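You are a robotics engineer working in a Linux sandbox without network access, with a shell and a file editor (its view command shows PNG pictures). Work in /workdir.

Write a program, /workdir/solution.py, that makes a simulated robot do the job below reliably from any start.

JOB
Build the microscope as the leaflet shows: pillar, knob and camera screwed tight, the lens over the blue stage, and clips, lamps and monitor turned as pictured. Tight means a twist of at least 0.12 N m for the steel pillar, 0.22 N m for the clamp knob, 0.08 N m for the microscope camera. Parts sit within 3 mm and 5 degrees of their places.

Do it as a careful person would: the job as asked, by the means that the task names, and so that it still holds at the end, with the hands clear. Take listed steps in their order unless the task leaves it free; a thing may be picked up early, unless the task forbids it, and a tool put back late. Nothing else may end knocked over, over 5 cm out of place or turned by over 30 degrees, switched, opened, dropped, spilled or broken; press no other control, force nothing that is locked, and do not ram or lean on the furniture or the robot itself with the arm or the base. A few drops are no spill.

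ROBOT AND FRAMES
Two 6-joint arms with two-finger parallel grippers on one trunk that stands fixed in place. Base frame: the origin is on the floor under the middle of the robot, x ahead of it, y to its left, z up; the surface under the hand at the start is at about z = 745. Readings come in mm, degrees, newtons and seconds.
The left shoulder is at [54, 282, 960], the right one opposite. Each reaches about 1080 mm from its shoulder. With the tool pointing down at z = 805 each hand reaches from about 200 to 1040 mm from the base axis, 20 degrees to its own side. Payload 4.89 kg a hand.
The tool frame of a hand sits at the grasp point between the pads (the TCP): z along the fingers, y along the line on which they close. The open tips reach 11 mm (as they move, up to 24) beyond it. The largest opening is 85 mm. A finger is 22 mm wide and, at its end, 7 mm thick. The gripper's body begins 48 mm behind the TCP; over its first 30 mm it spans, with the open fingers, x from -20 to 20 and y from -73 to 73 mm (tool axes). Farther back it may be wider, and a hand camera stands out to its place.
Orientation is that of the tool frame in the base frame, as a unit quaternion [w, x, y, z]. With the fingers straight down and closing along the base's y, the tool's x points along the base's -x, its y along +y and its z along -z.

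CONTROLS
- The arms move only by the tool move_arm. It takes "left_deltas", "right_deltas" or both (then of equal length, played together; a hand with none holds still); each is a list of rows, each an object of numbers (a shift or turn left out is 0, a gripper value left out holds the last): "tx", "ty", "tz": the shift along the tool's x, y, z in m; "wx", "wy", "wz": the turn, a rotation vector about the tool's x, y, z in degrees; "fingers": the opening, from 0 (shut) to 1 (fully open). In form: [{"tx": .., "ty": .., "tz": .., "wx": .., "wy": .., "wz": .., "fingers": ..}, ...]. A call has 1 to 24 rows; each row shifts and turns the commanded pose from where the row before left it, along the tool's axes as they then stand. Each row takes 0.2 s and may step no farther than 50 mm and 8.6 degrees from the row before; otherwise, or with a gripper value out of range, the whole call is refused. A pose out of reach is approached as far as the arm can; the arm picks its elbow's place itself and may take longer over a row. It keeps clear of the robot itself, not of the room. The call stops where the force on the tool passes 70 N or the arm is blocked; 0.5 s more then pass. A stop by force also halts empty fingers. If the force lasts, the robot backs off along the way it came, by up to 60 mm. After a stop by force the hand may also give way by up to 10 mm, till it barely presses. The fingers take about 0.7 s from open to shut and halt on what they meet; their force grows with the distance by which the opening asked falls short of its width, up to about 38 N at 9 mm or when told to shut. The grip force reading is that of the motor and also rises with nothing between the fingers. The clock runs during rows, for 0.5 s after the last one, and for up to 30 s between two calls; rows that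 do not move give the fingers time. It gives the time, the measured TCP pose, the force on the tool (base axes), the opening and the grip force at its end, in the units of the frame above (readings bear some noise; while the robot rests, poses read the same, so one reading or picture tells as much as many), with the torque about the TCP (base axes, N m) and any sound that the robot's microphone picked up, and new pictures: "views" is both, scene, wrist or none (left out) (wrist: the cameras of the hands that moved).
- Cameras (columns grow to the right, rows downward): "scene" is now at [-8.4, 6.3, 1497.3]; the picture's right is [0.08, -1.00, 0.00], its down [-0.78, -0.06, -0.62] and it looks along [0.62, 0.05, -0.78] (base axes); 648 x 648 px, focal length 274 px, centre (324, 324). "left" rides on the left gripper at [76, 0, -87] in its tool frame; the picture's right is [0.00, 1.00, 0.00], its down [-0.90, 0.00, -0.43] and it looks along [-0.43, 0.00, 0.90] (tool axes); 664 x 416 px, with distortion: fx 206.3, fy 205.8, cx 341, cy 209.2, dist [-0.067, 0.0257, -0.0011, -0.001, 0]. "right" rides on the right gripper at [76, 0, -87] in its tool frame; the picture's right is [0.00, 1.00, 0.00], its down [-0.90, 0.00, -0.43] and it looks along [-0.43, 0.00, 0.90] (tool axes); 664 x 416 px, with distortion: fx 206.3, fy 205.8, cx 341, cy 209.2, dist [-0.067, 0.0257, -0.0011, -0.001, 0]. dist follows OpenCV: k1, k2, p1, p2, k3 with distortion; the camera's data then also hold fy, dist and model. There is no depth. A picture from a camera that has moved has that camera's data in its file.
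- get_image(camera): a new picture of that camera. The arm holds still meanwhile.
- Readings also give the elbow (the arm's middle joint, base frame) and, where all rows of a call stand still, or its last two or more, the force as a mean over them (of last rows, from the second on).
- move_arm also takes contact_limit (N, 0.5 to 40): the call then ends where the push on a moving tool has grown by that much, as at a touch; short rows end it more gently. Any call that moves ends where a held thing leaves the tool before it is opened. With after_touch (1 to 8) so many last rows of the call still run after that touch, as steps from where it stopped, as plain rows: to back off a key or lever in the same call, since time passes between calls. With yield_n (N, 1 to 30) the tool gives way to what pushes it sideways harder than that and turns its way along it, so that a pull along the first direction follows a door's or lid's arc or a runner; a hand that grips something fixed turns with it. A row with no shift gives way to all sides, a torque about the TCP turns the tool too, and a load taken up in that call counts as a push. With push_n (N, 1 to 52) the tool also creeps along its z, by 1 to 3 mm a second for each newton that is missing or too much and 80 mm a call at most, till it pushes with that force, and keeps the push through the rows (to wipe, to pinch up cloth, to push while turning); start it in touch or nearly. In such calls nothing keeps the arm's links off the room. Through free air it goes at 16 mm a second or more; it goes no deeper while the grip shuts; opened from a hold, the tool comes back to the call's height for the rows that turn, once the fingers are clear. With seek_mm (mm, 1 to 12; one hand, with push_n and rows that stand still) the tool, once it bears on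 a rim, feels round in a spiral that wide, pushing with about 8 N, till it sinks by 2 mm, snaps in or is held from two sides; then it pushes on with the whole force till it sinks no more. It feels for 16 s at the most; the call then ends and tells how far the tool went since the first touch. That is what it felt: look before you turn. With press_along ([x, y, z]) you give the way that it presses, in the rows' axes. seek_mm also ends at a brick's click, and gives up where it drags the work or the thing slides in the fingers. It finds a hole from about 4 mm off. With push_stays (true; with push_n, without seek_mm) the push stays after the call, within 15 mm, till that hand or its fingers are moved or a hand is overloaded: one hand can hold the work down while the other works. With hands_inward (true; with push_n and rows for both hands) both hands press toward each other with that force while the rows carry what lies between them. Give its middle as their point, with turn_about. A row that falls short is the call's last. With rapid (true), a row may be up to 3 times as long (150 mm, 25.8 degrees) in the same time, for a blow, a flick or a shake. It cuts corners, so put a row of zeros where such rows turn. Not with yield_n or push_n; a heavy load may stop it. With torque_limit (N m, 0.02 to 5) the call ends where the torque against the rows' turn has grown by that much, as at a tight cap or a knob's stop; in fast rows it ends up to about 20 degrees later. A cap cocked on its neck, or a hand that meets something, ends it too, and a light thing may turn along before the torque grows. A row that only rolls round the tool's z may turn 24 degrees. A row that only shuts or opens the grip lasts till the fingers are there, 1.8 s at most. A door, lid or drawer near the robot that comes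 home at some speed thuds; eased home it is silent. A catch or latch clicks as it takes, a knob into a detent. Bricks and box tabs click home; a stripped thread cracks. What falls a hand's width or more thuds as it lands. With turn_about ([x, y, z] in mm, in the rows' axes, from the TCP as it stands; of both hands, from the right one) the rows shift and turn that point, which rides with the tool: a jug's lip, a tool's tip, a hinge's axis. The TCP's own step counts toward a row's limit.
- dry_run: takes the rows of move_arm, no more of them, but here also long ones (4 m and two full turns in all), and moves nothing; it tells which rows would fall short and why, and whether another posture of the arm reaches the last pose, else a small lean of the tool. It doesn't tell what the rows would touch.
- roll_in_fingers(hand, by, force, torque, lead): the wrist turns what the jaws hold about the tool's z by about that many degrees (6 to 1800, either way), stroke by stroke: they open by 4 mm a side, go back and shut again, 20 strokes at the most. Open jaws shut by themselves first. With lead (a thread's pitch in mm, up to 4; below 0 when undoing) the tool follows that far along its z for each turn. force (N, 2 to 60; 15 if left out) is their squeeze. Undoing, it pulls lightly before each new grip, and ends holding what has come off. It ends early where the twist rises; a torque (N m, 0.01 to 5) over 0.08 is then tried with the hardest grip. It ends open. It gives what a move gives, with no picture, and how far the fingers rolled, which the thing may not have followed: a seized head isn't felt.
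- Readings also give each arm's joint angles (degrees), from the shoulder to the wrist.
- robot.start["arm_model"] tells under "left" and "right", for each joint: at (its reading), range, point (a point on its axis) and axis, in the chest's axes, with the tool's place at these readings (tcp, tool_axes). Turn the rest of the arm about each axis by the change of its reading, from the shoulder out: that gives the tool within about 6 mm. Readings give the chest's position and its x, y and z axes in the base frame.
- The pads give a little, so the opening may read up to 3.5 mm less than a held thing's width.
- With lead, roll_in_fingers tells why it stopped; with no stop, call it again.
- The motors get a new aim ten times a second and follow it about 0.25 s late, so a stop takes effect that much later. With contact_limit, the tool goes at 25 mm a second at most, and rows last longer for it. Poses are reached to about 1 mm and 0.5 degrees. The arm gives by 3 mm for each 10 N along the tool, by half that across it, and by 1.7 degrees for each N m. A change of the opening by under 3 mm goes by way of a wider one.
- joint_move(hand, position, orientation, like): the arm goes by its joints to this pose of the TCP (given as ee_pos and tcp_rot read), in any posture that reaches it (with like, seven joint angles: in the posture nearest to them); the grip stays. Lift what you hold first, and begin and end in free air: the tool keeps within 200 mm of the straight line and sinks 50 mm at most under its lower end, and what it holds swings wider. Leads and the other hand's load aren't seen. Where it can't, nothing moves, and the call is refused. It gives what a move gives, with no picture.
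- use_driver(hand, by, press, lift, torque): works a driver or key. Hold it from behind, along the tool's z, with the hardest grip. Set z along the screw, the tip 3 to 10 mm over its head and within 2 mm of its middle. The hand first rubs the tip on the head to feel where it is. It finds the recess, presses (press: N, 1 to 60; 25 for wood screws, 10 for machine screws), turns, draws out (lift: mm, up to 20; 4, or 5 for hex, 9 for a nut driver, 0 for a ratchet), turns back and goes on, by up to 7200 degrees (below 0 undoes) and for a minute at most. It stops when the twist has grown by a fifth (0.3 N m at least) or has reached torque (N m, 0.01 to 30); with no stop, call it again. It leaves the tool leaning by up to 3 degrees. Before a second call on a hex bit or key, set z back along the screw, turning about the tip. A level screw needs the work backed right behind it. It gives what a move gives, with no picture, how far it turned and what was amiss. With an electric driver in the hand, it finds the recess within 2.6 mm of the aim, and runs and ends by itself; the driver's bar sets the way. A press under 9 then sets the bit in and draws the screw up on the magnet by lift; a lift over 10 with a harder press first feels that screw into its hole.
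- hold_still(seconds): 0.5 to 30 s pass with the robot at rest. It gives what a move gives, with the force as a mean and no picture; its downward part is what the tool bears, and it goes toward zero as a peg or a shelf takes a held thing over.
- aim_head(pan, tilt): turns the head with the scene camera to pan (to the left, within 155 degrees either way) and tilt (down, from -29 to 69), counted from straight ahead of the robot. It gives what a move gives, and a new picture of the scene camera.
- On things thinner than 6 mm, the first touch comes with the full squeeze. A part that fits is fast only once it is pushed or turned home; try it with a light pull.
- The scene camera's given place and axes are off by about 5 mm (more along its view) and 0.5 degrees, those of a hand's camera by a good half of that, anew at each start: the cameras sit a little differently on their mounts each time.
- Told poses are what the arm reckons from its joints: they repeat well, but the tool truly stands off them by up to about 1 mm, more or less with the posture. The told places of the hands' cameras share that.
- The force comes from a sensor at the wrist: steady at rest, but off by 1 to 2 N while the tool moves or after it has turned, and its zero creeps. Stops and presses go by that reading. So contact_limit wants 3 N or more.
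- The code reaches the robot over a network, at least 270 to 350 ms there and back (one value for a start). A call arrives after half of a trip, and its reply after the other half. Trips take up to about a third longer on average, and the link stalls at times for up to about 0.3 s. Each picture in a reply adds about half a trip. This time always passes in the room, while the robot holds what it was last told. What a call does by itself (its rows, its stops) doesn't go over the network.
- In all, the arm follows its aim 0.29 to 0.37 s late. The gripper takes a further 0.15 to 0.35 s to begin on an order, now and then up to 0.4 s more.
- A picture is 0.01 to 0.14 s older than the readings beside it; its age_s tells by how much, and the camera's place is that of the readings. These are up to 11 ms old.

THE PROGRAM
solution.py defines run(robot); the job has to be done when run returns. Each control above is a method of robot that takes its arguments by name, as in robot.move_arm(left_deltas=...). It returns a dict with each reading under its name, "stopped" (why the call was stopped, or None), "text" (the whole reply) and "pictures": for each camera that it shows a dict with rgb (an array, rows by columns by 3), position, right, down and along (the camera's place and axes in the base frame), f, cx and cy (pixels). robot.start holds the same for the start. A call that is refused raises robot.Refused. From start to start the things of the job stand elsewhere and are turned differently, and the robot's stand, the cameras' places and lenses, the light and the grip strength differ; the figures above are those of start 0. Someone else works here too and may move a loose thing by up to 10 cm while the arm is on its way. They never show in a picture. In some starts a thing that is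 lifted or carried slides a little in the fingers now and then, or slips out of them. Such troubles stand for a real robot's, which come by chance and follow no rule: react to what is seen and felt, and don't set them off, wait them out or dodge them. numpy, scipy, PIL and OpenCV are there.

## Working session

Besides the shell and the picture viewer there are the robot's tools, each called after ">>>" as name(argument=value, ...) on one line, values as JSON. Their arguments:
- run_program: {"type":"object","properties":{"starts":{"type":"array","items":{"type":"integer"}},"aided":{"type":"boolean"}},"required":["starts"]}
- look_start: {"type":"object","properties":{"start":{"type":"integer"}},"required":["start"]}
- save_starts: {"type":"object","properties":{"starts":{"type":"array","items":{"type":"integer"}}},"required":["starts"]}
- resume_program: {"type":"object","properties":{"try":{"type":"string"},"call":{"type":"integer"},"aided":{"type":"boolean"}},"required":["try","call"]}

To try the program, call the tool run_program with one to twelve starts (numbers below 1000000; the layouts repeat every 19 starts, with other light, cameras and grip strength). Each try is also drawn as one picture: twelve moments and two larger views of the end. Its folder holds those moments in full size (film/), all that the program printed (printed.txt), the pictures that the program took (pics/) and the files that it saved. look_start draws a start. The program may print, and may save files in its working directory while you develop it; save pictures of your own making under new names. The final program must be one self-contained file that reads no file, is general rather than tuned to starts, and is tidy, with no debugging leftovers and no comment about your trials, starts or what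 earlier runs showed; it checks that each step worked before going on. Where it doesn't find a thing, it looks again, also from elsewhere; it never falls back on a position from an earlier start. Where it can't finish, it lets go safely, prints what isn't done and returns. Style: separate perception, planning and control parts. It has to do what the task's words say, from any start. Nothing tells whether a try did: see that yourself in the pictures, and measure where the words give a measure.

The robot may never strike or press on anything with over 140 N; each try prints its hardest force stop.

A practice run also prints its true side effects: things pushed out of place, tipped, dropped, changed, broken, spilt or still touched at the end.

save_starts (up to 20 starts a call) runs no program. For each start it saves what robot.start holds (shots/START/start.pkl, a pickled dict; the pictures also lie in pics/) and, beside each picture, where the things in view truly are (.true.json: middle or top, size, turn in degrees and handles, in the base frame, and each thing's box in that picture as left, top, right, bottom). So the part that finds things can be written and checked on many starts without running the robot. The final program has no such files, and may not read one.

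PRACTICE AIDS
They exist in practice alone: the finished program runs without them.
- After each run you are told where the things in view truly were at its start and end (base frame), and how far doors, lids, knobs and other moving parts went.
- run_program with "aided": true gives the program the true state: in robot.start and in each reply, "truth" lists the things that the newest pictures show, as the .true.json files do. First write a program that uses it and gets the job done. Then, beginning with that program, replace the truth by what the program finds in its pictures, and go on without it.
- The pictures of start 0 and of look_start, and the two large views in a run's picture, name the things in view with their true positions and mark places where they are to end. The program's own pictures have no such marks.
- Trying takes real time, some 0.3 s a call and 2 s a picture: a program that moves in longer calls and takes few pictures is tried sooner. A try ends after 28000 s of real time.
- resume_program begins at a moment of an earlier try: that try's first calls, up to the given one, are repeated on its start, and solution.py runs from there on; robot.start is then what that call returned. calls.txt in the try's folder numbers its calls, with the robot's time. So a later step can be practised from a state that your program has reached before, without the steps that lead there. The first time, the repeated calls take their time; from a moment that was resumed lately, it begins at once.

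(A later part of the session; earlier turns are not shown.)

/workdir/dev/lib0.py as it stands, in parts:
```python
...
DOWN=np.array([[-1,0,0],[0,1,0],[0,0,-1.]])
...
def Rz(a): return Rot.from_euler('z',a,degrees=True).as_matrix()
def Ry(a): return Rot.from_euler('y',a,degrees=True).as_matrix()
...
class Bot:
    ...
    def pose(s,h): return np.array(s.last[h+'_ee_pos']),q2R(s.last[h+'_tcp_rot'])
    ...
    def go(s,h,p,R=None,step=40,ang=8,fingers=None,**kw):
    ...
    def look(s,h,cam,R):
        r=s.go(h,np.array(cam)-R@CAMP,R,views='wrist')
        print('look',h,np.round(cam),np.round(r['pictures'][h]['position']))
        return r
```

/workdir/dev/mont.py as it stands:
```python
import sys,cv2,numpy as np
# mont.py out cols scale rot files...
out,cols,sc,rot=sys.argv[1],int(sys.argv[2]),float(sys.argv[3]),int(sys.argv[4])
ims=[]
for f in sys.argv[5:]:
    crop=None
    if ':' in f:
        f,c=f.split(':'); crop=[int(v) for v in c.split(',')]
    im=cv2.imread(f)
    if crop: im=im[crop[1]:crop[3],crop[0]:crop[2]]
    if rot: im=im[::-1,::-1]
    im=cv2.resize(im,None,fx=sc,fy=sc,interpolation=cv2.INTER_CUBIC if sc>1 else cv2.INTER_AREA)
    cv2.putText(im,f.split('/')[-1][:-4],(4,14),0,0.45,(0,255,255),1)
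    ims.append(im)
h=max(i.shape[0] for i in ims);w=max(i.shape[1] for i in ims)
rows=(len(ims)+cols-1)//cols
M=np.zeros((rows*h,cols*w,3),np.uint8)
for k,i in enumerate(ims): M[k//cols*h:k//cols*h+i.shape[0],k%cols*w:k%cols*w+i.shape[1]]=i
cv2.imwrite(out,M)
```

View /tmp/a.png

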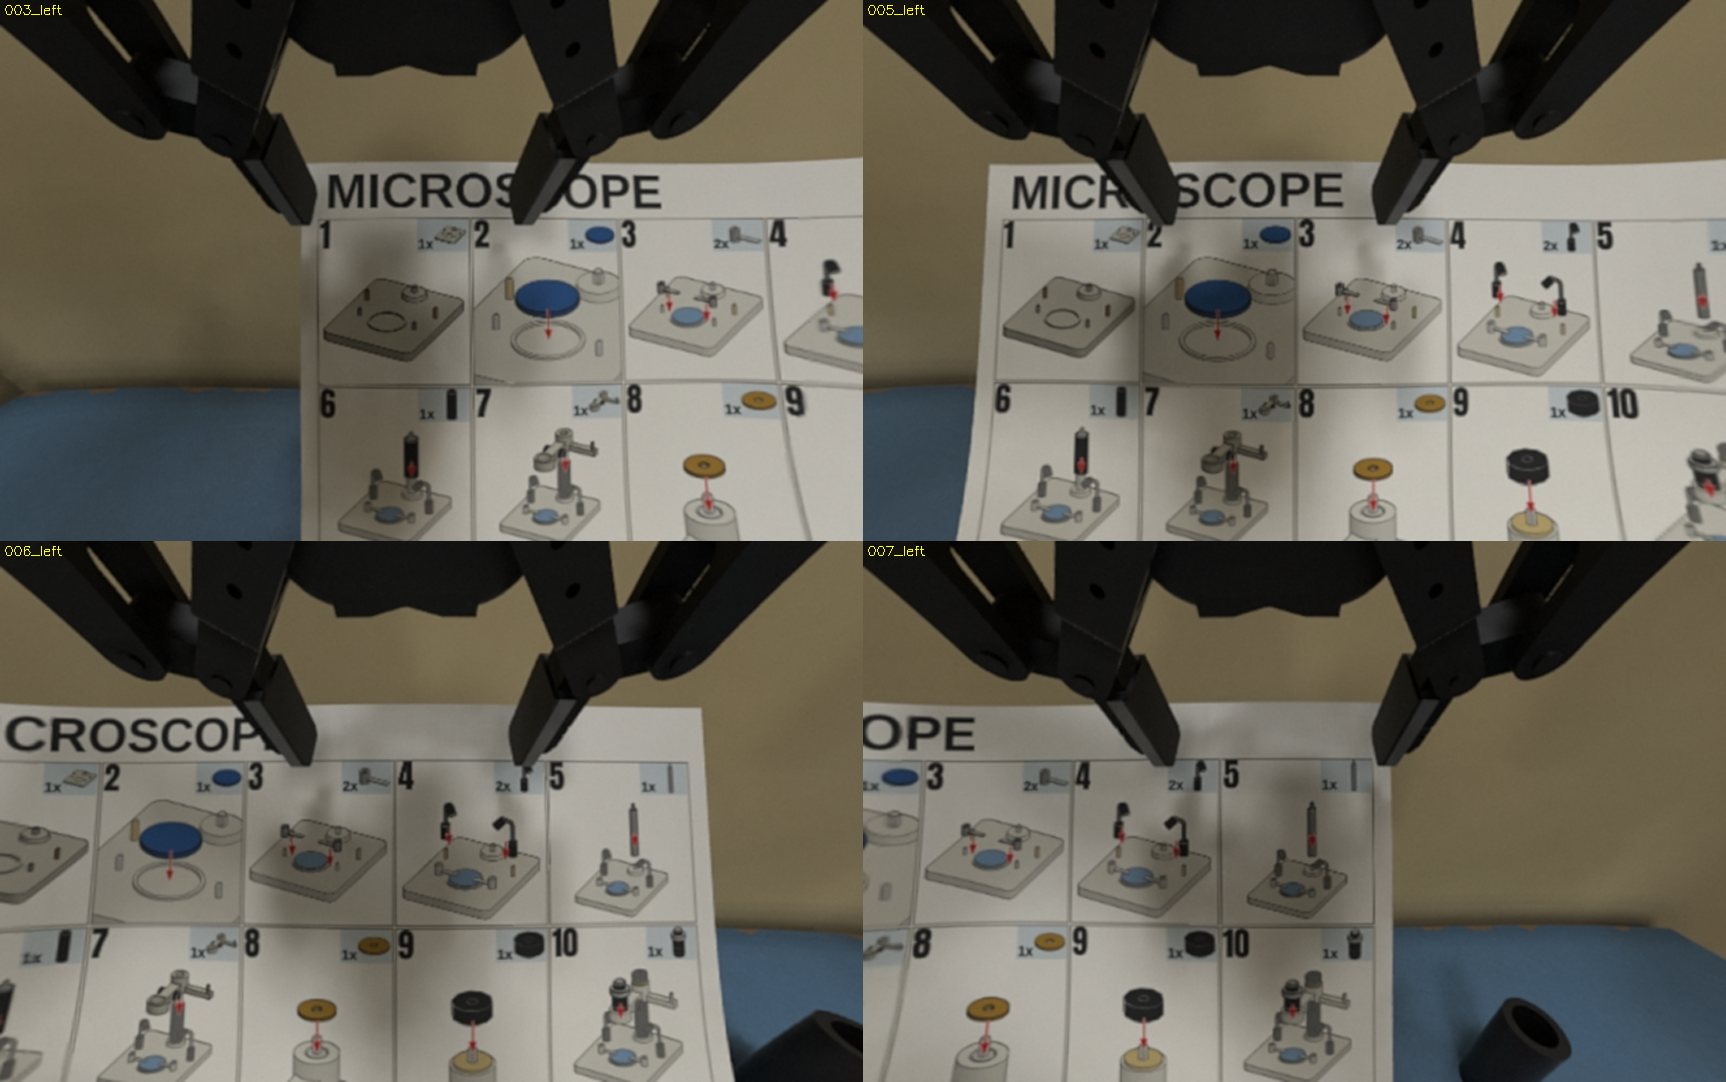

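View /tmp/b.png

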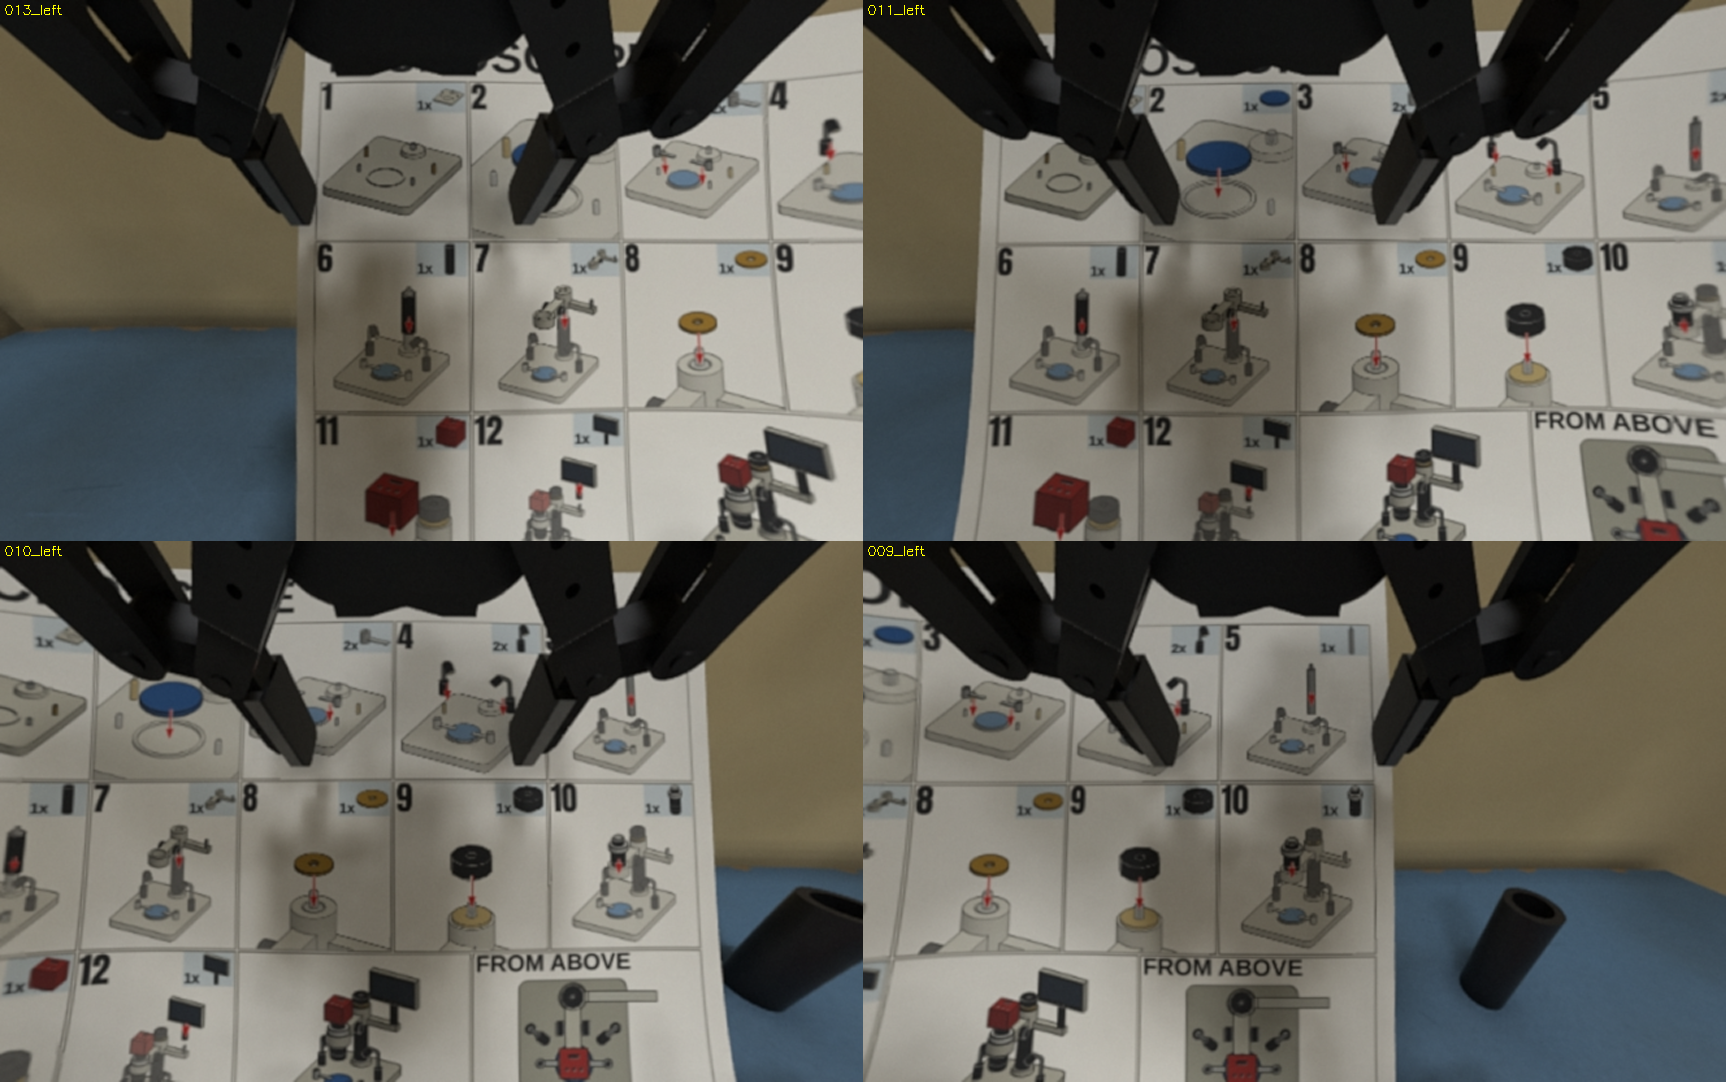

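View /tmp/c.png

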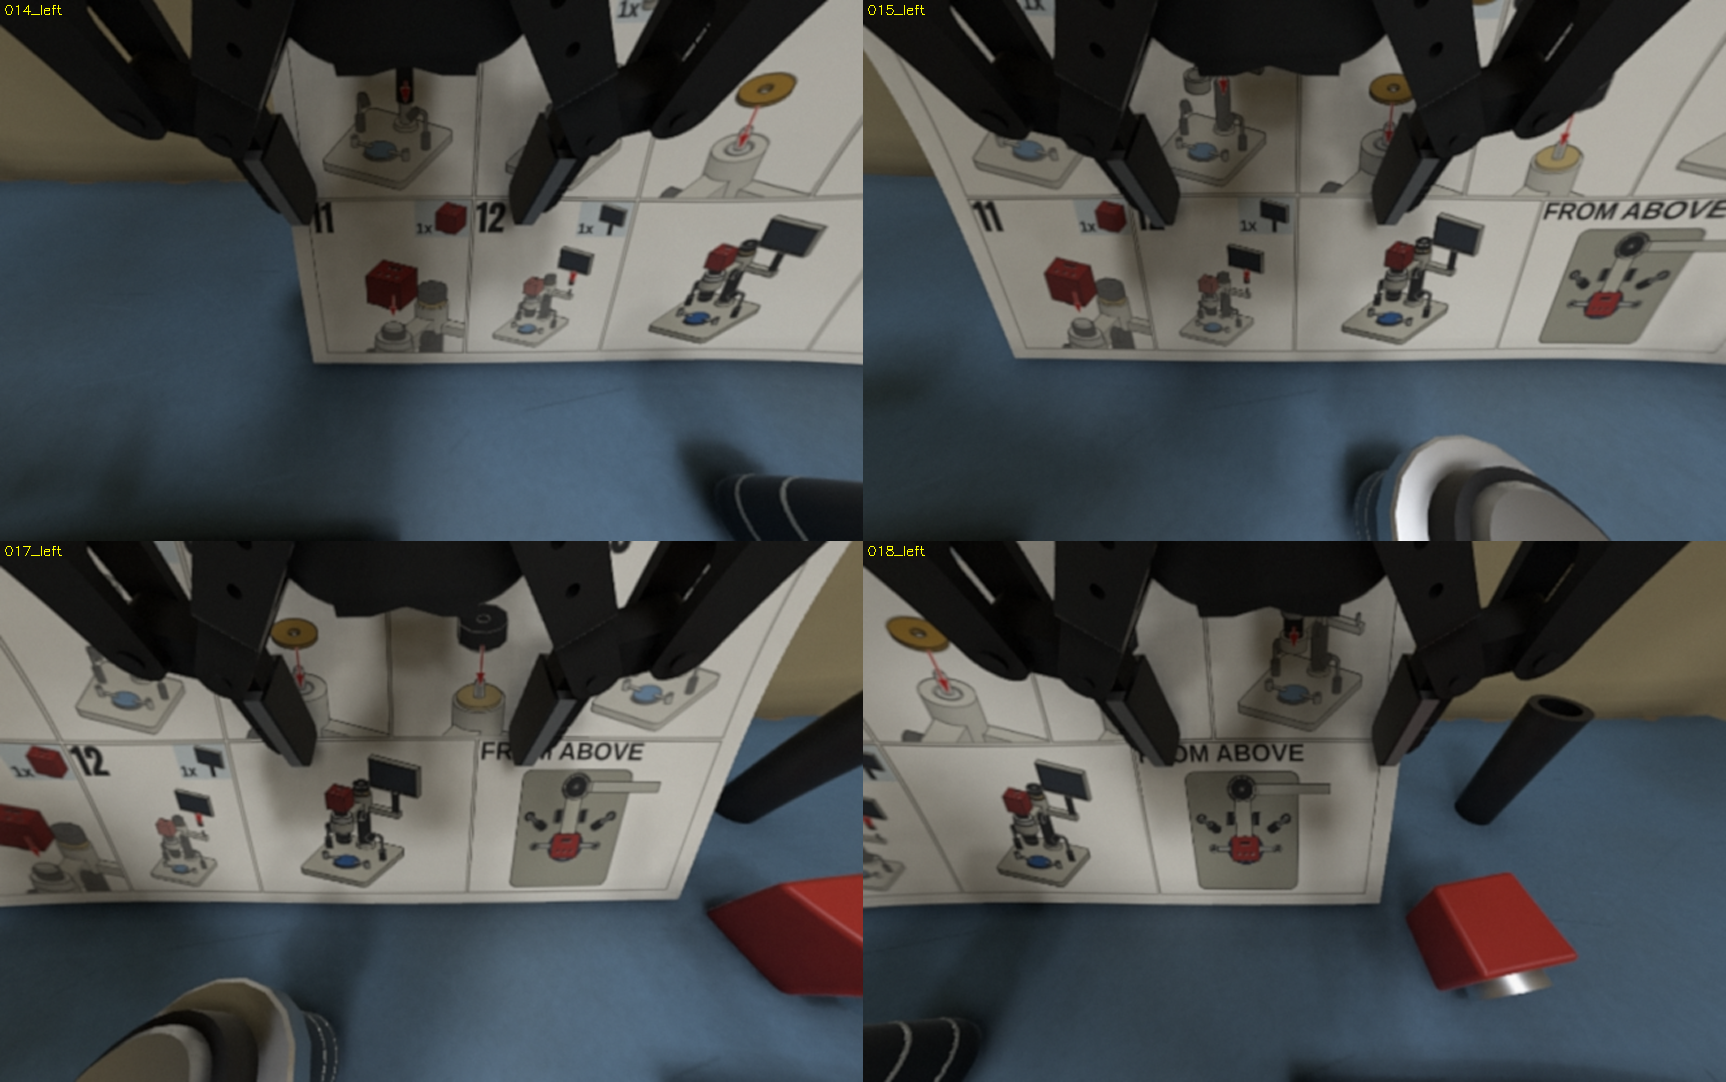

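```bash
cd /workdir; P=runs/003_start0/pics; python3 dev/mont.py /tmp/a.png 2 5 1 $P/017_left.png:300,140,470,270 $P/018_left.png:280,135,450,265
cat > dev/e2.py <<'E'
def orbit(b,h,c,yaws,dist=150,tilt=0,zmin=800):
    c=np.array(c,float)
    for y in yaws:
        R=Rz(y)@Ry(-tilt)@DOWN
        # look along the direction 12 deg off the tool axis
        d=R@np.array([-np.sin(np.radians(15)),0,np.cos(np.radians(15))])
        r=b.look(h,c-d*dist,R)
def up(b,h,z=960):
    p,R=b.pose(h); b.go(h,[p[0],p[1],z]); b.go(h,[p[0],p[1],z],DOWN)
def over(b,h,c,z=960):
    up(b,h,z); b.go(h,[c[0]+30,c[1],z],DOWN)
def run(robot):
    b=Bot(robot)
    b.go('right',[500,-400,1000])
    for c,d in [([394,164,754],125),([375,480,753],130),([434,430,762],130),([370,370,766],125),([370,265,764],120),([480,320,760],170),([422,20,764],190)]:
        over(b,'left',c)
        orbit(b,'left',c,[-90,0,90],d)
        orbit(b,'left',c,[70,0,-70],d+25,35)
    over(b,'left',[572,325,0])
    orbit(b,'left',[572,325,814],[0,-70],200,35)
    over(b,'left',[572,325,0])
    b.go('left',[500,400,1000])
    for c,d in [([432,-298,775],160),([306,-240,754],130),([647,-199,767],190),([601,50,800],165)]:
        over(b,'right',c)
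        orbit(b,'right',c,[-90,0,90] if c[0]<500 else [-30,0],d)
        orbit(b,'right',c,[70,0,-70] if c[0]<500 else [20],d+25,35)
    over(b,'right',[520,-140,0])
    orbit(b,'right',[560,-140,890],[0],130,0)
    orbit(b,'right',[560,-140,880],[0],150,45)
    orbit(b,'right',[560,-140,820],[0],190,45)
E
cat dev/lib0.py dev/e2.py > solution.py
```

```text
(no output)
```

View /tmp/a.png

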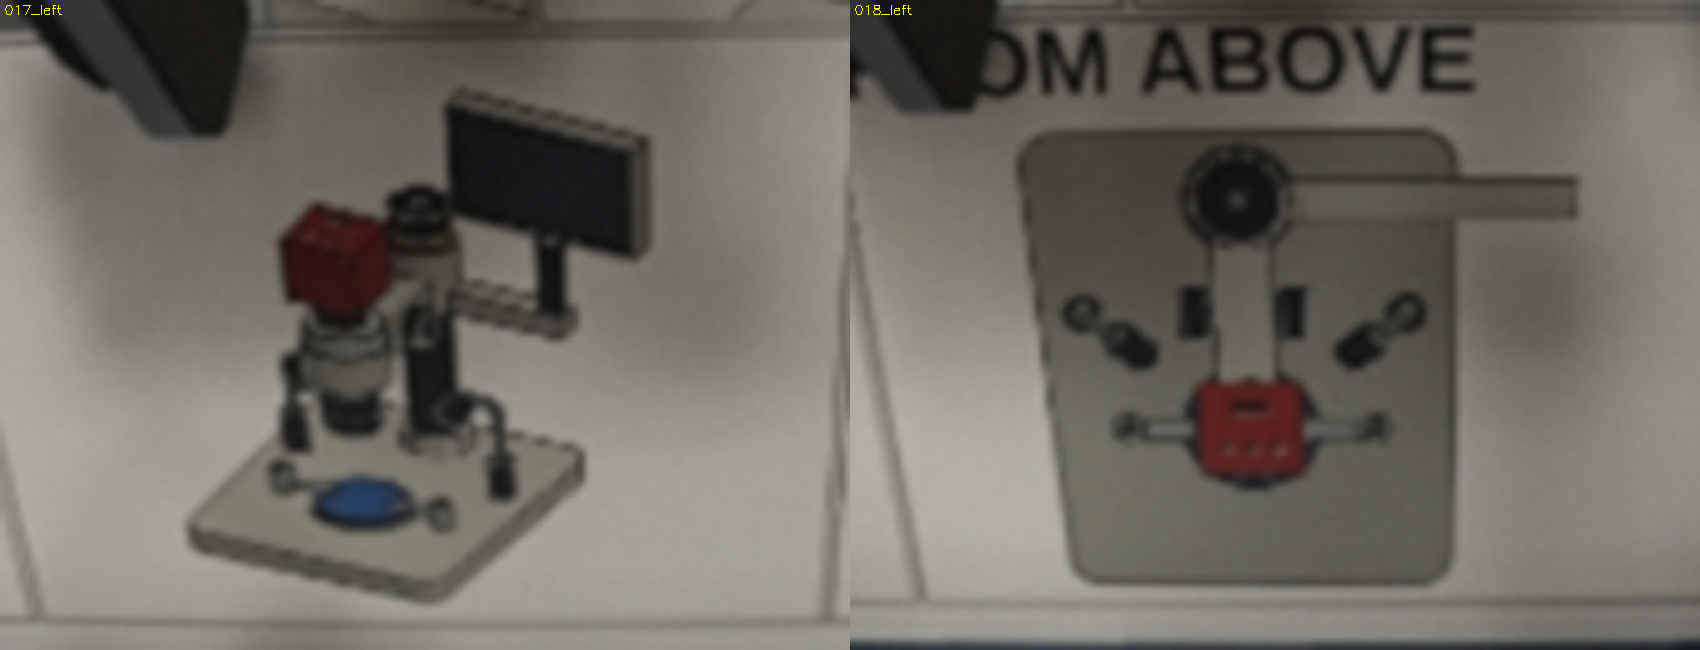

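>>> run_program(starts=[0], aided=true)

```text
start 0: the program ran to its end; ended at 268 s after 109 calls; force stops 0; side effects: none; picture: runs/004_start0/film.png
truly, at the start (base frame, mm): microscope base middle [422.0, 20.0, 764.0], turned 95.0 degrees; stage plate middle [370.0, 370.0, 766.0], turned -90.0 degrees; stage clip middle [394.0, 164.0, 754.0], turned -58.0 degrees; spot lamp middle [375.0, 480.0, 753.0], turned -110.0 degrees; stage clip middle [531.0, 511.0, 754.0], turned 78.0 degrees; spot lamp middle [434.0, 430.0, 762.0], turned -109.0 degrees; spacer sleeve middle [749.0, -257.0, 790.0], turned 70.0 degrees; focus arm middle [432.0, -298.0, 775.0], turned 33.0 degrees; brass washer middle [370.0, 265.0, 764.0], turned -90.0 degrees; zoom lens middle [601.0, 50.0, 791.0], turned 62.0 degrees; small monitor middle [572.0, 325.0, 814.0], turned -90.0 degrees; steel pillar middle [560.0, -140.0, 828.0], turned -90.0 degrees; clamp knob middle [306.0, -240.0, 754.0], turned 84.0 degrees; microscope camera middle [647.0, -199.0, 767.0], turned 100.0 degrees; parts board middle [462.0, -225.0, 756.0], turned -90.0 degrees; microscope leaflet middle [769.0, 50.0, 878.0], turned -90.0 degrees
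truly, at the end (base frame, mm): microscope base middle [422.0, 20.0, 764.0], turned 95.0 degrees; stage plate middle [370.0, 370.0, 766.0], turned -90.0 degrees; stage clip middle [394.0, 164.0, 754.0], turned -58.0 degrees; spot lamp middle [375.0, 480.0, 753.0], turned -110.0 degrees; stage clip middle [531.0, 511.0, 754.0], turned 78.0 degrees; spot lamp middle [434.0, 430.0, 762.0], turned -109.0 degrees; spacer sleeve middle [749.0, -257.0, 790.0], turned 70.0 degrees; focus arm middle [255.0, -111.0, 765.0], turned 140.0 degrees; brass washer middle [370.0, 265.0, 764.0], turned -90.0 degrees; zoom lens middle [601.0, 50.0, 791.0], turned 62.0 degrees; small monitor middle [572.0, 325.0, 814.0], turned -90.0 degrees; steel pillar middle [560.0, -140.0, 828.0], turned -90.0 degrees; clamp knob middle [306.0, -240.0, 754.0], turned 84.0 degrees; microscope camera middle [647.0, -199.0, 767.0], turned 100.0 degrees; parts board middle [462.0, -225.0, 756.0], turned -90.0 degrees; peg board middle [463.0, 315.0, 759.0], turned -90.0 degrees
334. 592. 853.] [336. 372. 853.]
look left [434. 464. 888.] [434. 465. 887.]
look left [400. 430. 888.] [400. 430. 886.]
look left [434. 396. 888.] [434. 397. 887.]
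look left [393. 318. 862.] [394. 318. 860.]
look left [315. 430. 862.] [340. 360. 861.]
look left [393. 542. 862.] [340. 360. 861.]
look left [370. 402. 887.] [371. 403. 886.]
look left [338. 370. 887.] [337. 371. 886.]
look left [370. 338. 887.] [370. 337. 886.]
look left [331. 262. 862.] [333. 262. 862.]
look left [255. 370. 862.] [300. 280. 861.]
look left [331. 478. 862.] [300. 280. 861.]
look left [370. 296. 880.] [371. 296. 879.]
look left [339. 265. 880.] [339. 265. 880.]
look left [370. 234. 880.] [370. 234. 878.]
look left [332. 161. 857.] [332. 160. 856.]
look left [259. 265. 857.] [267. 225. 856.]
look left [332. 369. 857.] [266. 224. 856.]
look left [480. 364. 924.] [481. 364. 924.]
look left [436. 320. 924.] [435. 320. 924.]
look left [480. 276. 924.] [480. 277. 923.]
look left [429. 180. 885.] [429. 179. 884.]
look left [331. 320. 885.] [331. 317. 884.]
look left [429. 460. 885.] [331. 317. 884.]
look left [422.  69. 948.] [422.  70. 946.]
look left [373.  20. 948.] [373.  21. 946.]
look left [422. -29. 948.] [423. -29. 947.]
look left [ 366. -135.  902.] [ 365. -135.  901.]
look left [257.  20. 902.] [257.  20. 901.]
look left [366. 175. 902.] [366. 175. 900.]
look left [419. 325. 943.] [419. 325. 943.]
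look left [520. 469. 943.] [519. 469. 940.]
look right [ 432. -257.  930.] [ 432. -257.  929.]
look right [ 391. -298.  930.] [ 389. -298.  931.]
look right [ 432. -339.  930.] [ 431. -339.  929.]
look right [ 384. -431.  894.] [ 384. -432.  894.]
look right [ 290. -298.  894.] [ 336. -395.  894.]
look right [ 384. -165.  894.] [ 336. -396.  894.]
look right [ 306. -206.  880.] [ 305. -204.  885.]
look right [ 272. -240.  880.] [ 274. -241.  881.]
look right [ 306. -274.  880.] [ 304. -273.  874.]
look right [ 265. -352.  854.] [ 287. -314.  868.]
look right [ 187. -240.  854.] [ 286. -314.  868.]
look right [ 265. -128.  854.] [ 286. -314.  868.]
look right [ 604. -174.  951.] [ 604. -173.  951.]
look right [ 598. -199.  951.] [ 597. -199.  950.]
look right [ 492. -255.  905.] [ 492. -255.  906.]
look right [564.  71. 959.] [563.  71. 959.]
look right [558.  50. 959.] [557.  50. 959.]
look right [464.   0. 922.] [464.   0. 923.]
look right [ 526. -140. 1016.] [ 526. -140. 1016.]
look right [ 430. -140.  955.] [ 429. -138.  955.]
look right [ 395. -140.  915.] [ 395. -140.  915.]
```

```bash
cd /workdir; cat runs/004_start0/printed.txt | head -12; grep STOP runs/004_start0/printed.txt; ls runs/004_start0/pics/*.png | xargs -n1 basename | tr '\n' ' '; P=runs/004_start0/pics; F=($(ls $P/*_left.png | tail -n +2)); python3 dev/mont.py /tmp/a.png 6 1.6 0 $(for i in 0 1 2 3 4 5 6 7 8 9 10 11 12 13 14 15 16 17; do echo ${F[$i]}:250,150,430,330; done)
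```

```text
look left [394. 196. 875.] [395. 196. 874.]
look left [362. 164. 875.] [361. 166. 874.]
look left [394. 132. 875.] [394. 132. 873.]
look left [355.  56. 850.] [354.  56. 849.]
look left [279. 164. 850.] [280. 165. 850.]
look left [355. 272. 850.] [354. 271. 850.]
look left [375. 514. 879.] [376. 515. 877.]
look left [341. 480. 879.] [341. 480. 878.]
look left [375. 446. 879.] [375. 446. 878.]
look left [334. 368. 853.] [336. 372. 853.]
look left [256. 480. 853.] [336. 372. 853.]
look left [334. 592. 853.] [336. 372. 853.]
000_left.png 000_right.png 000_scene.png 006_left.png 007_left.png 009_left.png 010_left.png 012_left.png 013_left.png 019_left.png 021_left.png 022_left.png 024_left.png 025_left.png 026_left.png 032_left.png 034_left.png 035_left.png 037_left.png 038_left.png 039_left.png 045_left.png 046_left.png 048_left.png 049_left.png 051_left.png 052_left.png 057_left.png 059_left.png 060_left.png 062_left.png 063_left.png 064_left.png 069_left.png 071_left.png 072_left.png 074_left.png 075_left.png 076_left.png 081_left.png 083_left.png 084_left.png 085_left.png 087_left.png 088_left.png 093_left.png 094_left.png 104_right.png 105_right.png 106_right.png 108_right.png 109_right.png 110_right.png 115_right.png 116_right.png 117_right.png 118_right.png 120_right.png 121_right.png 125_right.png 127_right.png 128_right.png 132_right.png 133_right.png 135_right.png 139_right.png 140_right.png 141_right.png 
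```

View /tmp/a.png

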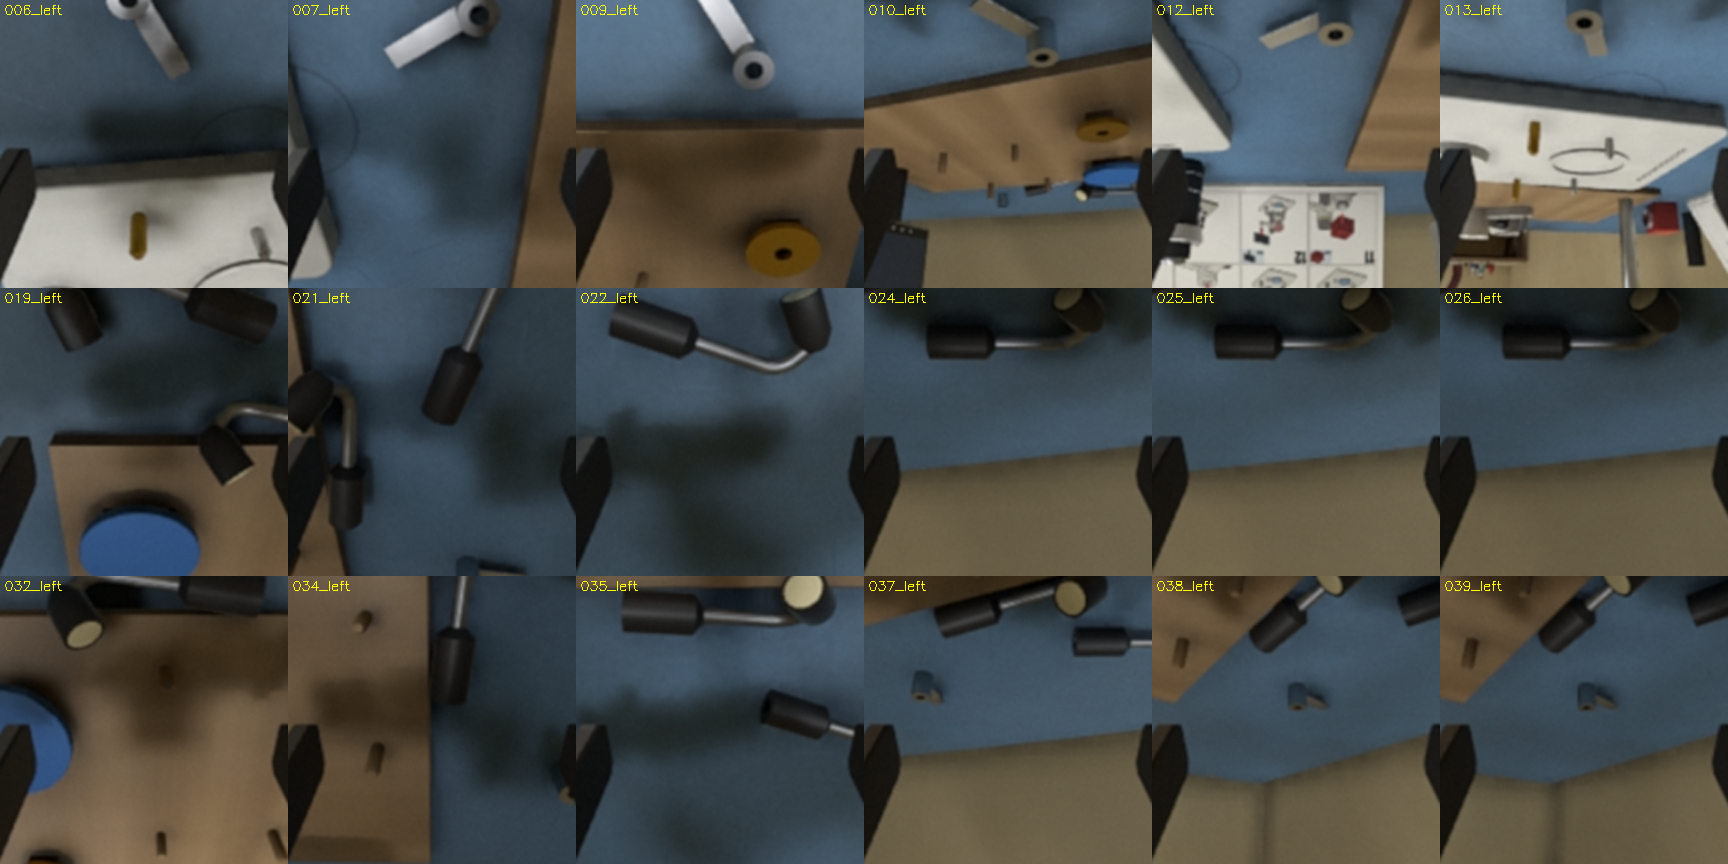

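```bash
cd /workdir; cat > dev/vw.py <<'E'
import sys,cv2,numpy as np,json,glob,os
class Pic:
    def __init__(s,f):
        s.f=f; s.name=os.path.basename(f)[:-4]; s.im=cv2.imread(f); j=json.load(open(f[:-4]+'.json')); s.j=j
        s.p=np.array(j['position']); s.R=np.array([j['right'],j['down'],j['along']])
        s.fx=j['f']; s.fy=j.get('fy',j['f']); s.cx=j['cx']; s.cy=j['cy']; s.d=np.array(j.get('dist',[0]*5),float)
    def proj(s,P):
        c=(np.asarray(P,float)-s.p)@s.R.T
        x=c[...,0]/c[...,2];y=c[...,1]/c[...,2];r2=x*x+y*y;k1,k2,p1,p2,k3=s.d
        k=1+k1*r2+k2*r2*r2
        return np.stack([s.fx*(x*k+2*p1*x*y+p2*(r2+2*x*x))+s.cx-0.5, s.fy*(y*k+p1*(r2+2*y*y)+2*p2*x*y)+s.cy-0.5],-1)
    def virt(s,c,size,n=400):
        a=np.array(c,float)-s.p; d=np.linalg.norm(a); a/=d
        r=np.cross(a,[0,0,1.]); 
        if np.linalg.norm(r)<0.05: r=-s.R[0]-a*(-s.R[0]@a)
        r/=np.linalg.norm(r); dn=np.cross(a,r)
        u=(np.arange(n)-(n-1)/2)*size/n
        P=np.array(c)+u[None,:,None]*r+u[:,None,None]*dn
        m=s.proj(P).astype(np.float32)
        im=cv2.remap(s.im,m[...,0],m[...,1],cv2.INTER_CUBIC)
        def pr(Q):
            q=(np.asarray(Q,float)-s.p); z=q@a
            return np.stack([q@r/z*d*n/size+(n-1)/2,q@dn/z*d*n/size+(n-1)/2],-1)
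        return im,pr
def grid(ims,cols):
    h=max(i.shape[0] for i in ims);w=max(i.shape[1] for i in ims)
    rows=(len(ims)+cols-1)//cols
    M=np.zeros((rows*h,cols*w,3),np.uint8)
    for k,i in enumerate(ims): M[k//cols*h:k//cols*h+i.shape[0],k%cols*w:k%cols*w+i.shape[1]]=i
    return M
def gam(im,g=0.7): return (255*(im/255.)**g).astype(np.uint8)
def pics(run,nums):
    return [Pic(f) for n in nums for f in sorted(glob.glob(f'/workdir/runs/{run}*/pics/{int(n):03d}_*.png'))]
if __name__=='__main__':
    # vw.py out cols n  run:x,y,z:size:n1,n2 ...
    ims=[]
    for a in sys.argv[4:]:
        run,c,size,nums=a.split(':')
        for p in pics(run,nums.split(',')):
            im,_=p.virt([float(v) for v in c.split(',')],float(size),int(sys.argv[3]))
            im=gam(im);cv2.putText(im,p.name,(4,14),0,0.45,(0,255,255),1); ims.append(im)
    cv2.imwrite(sys.argv[1],grid(ims,int(sys.argv[2])))
E
python3 dev/vw.py /tmp/a.png 6 280 004:394,164,754:60:6,7,9,10,12,13 004:375,480,753:100:19,21,22,24 004:434,430,762:100:32,34,35,37 004:370,370,766:80:45,46,49,51 004:370,265,764:50:57,59,62,63 004:572,325,814:150:93,94
python3 dev/vw.py /tmp/b.png 4 420 004:422,20,764:260:81,83,85,87 004:432,-298,775:180:104,105,106,108  004:306,-240,754:70:115,116,118 004:463,315,759:300:71
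```

```text
(no output)
```

View /tmp/a.png

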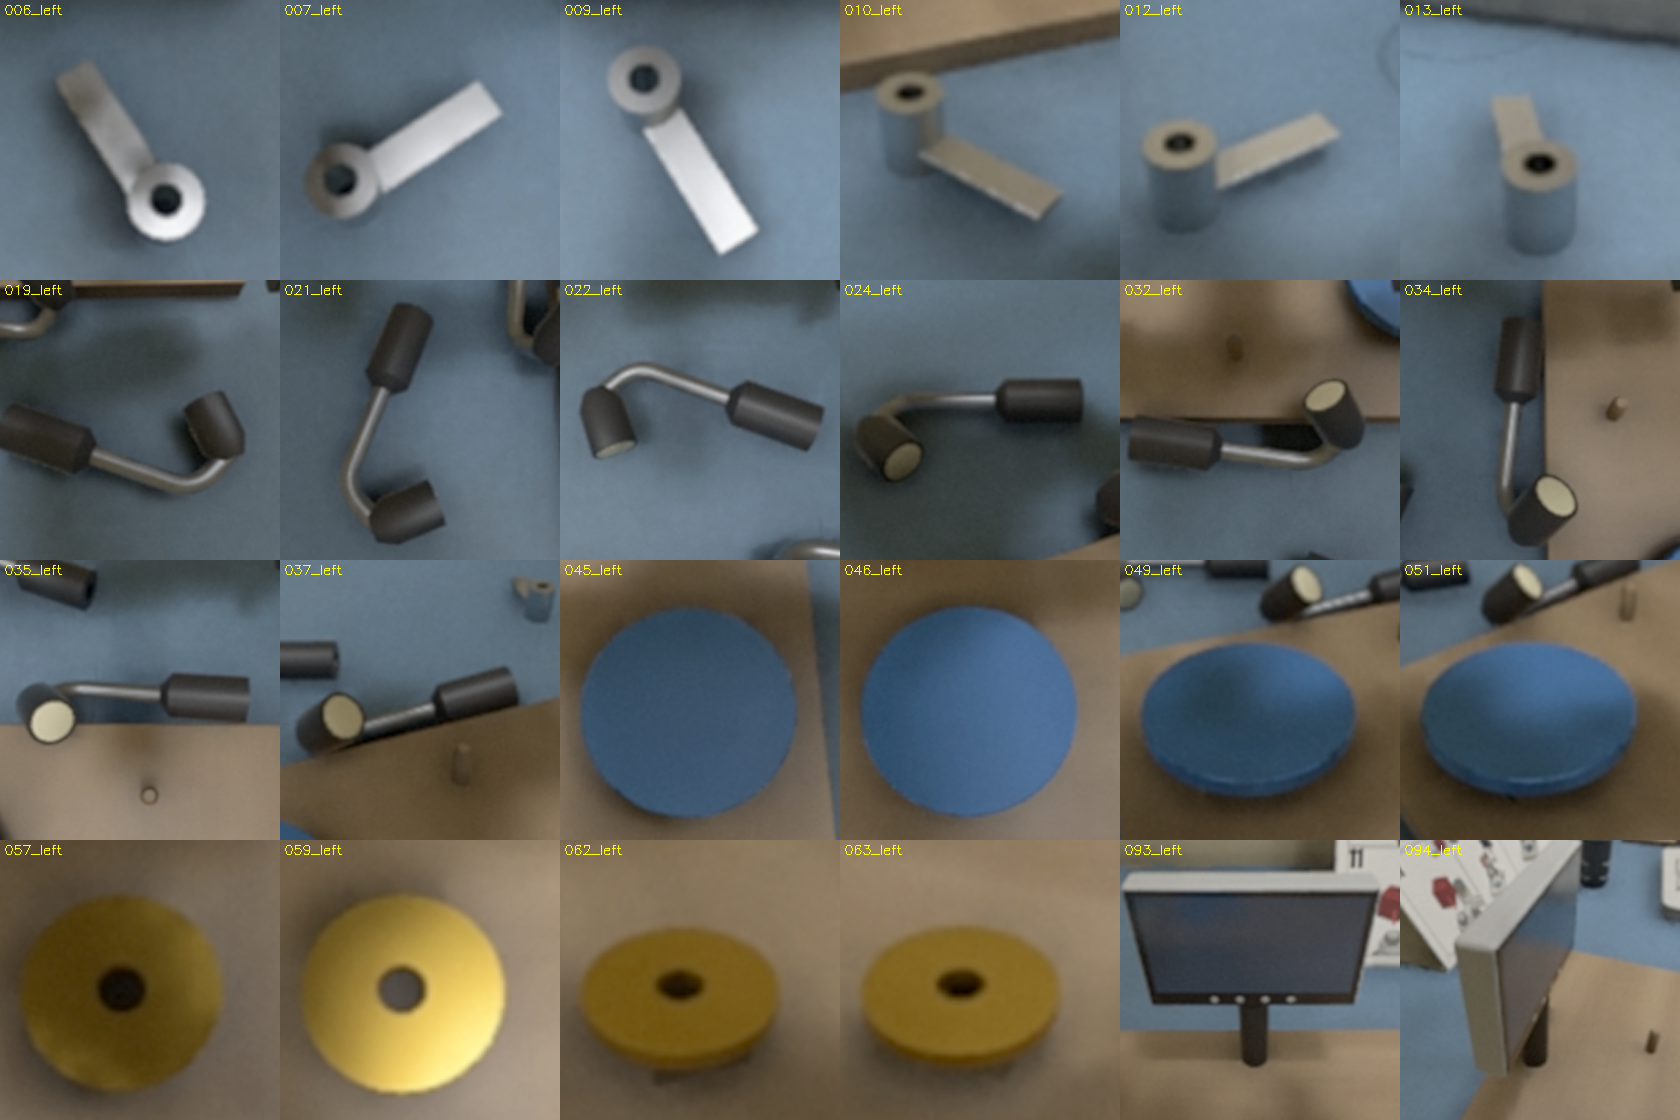

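View /tmp/b.png

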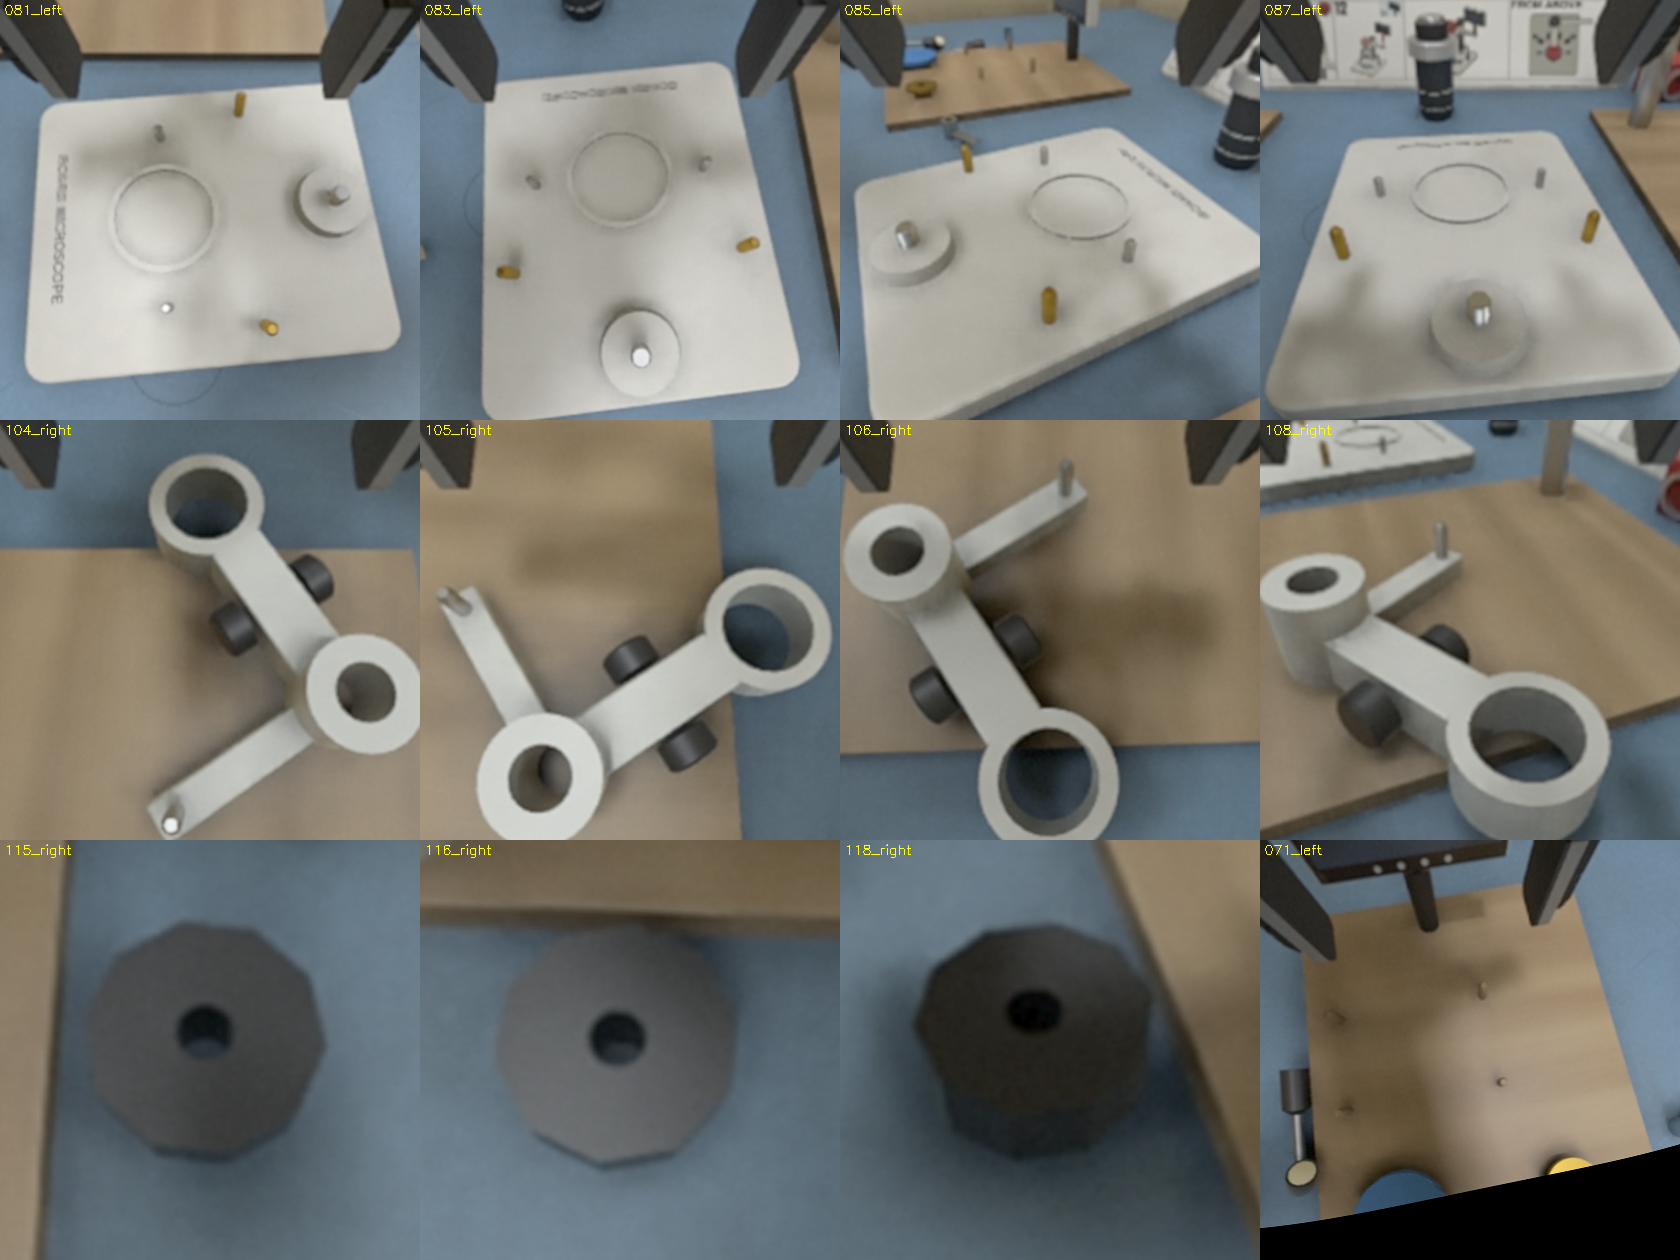

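```bash
cd /workdir; python3 dev/vw.py /tmp/a.png 5 330 004:647,-199,767:80:125,128 004:601,50,791:120:132,135,87 004:560,-140,890:50:139,140 004:560,-140,828:170:141 004:749,-257,790:120:128 004:330,-200,770:400:117
python3 dev/mont.py /tmp/b.png 4 1.15 0 $(for i in 2 3 4 5 6 7 8 9 10 11 12 13 14 15 16 17 18; do echo shots/$i/pics/000_scene.png:140,180,520,440; done)
```

```text
(no output)
```

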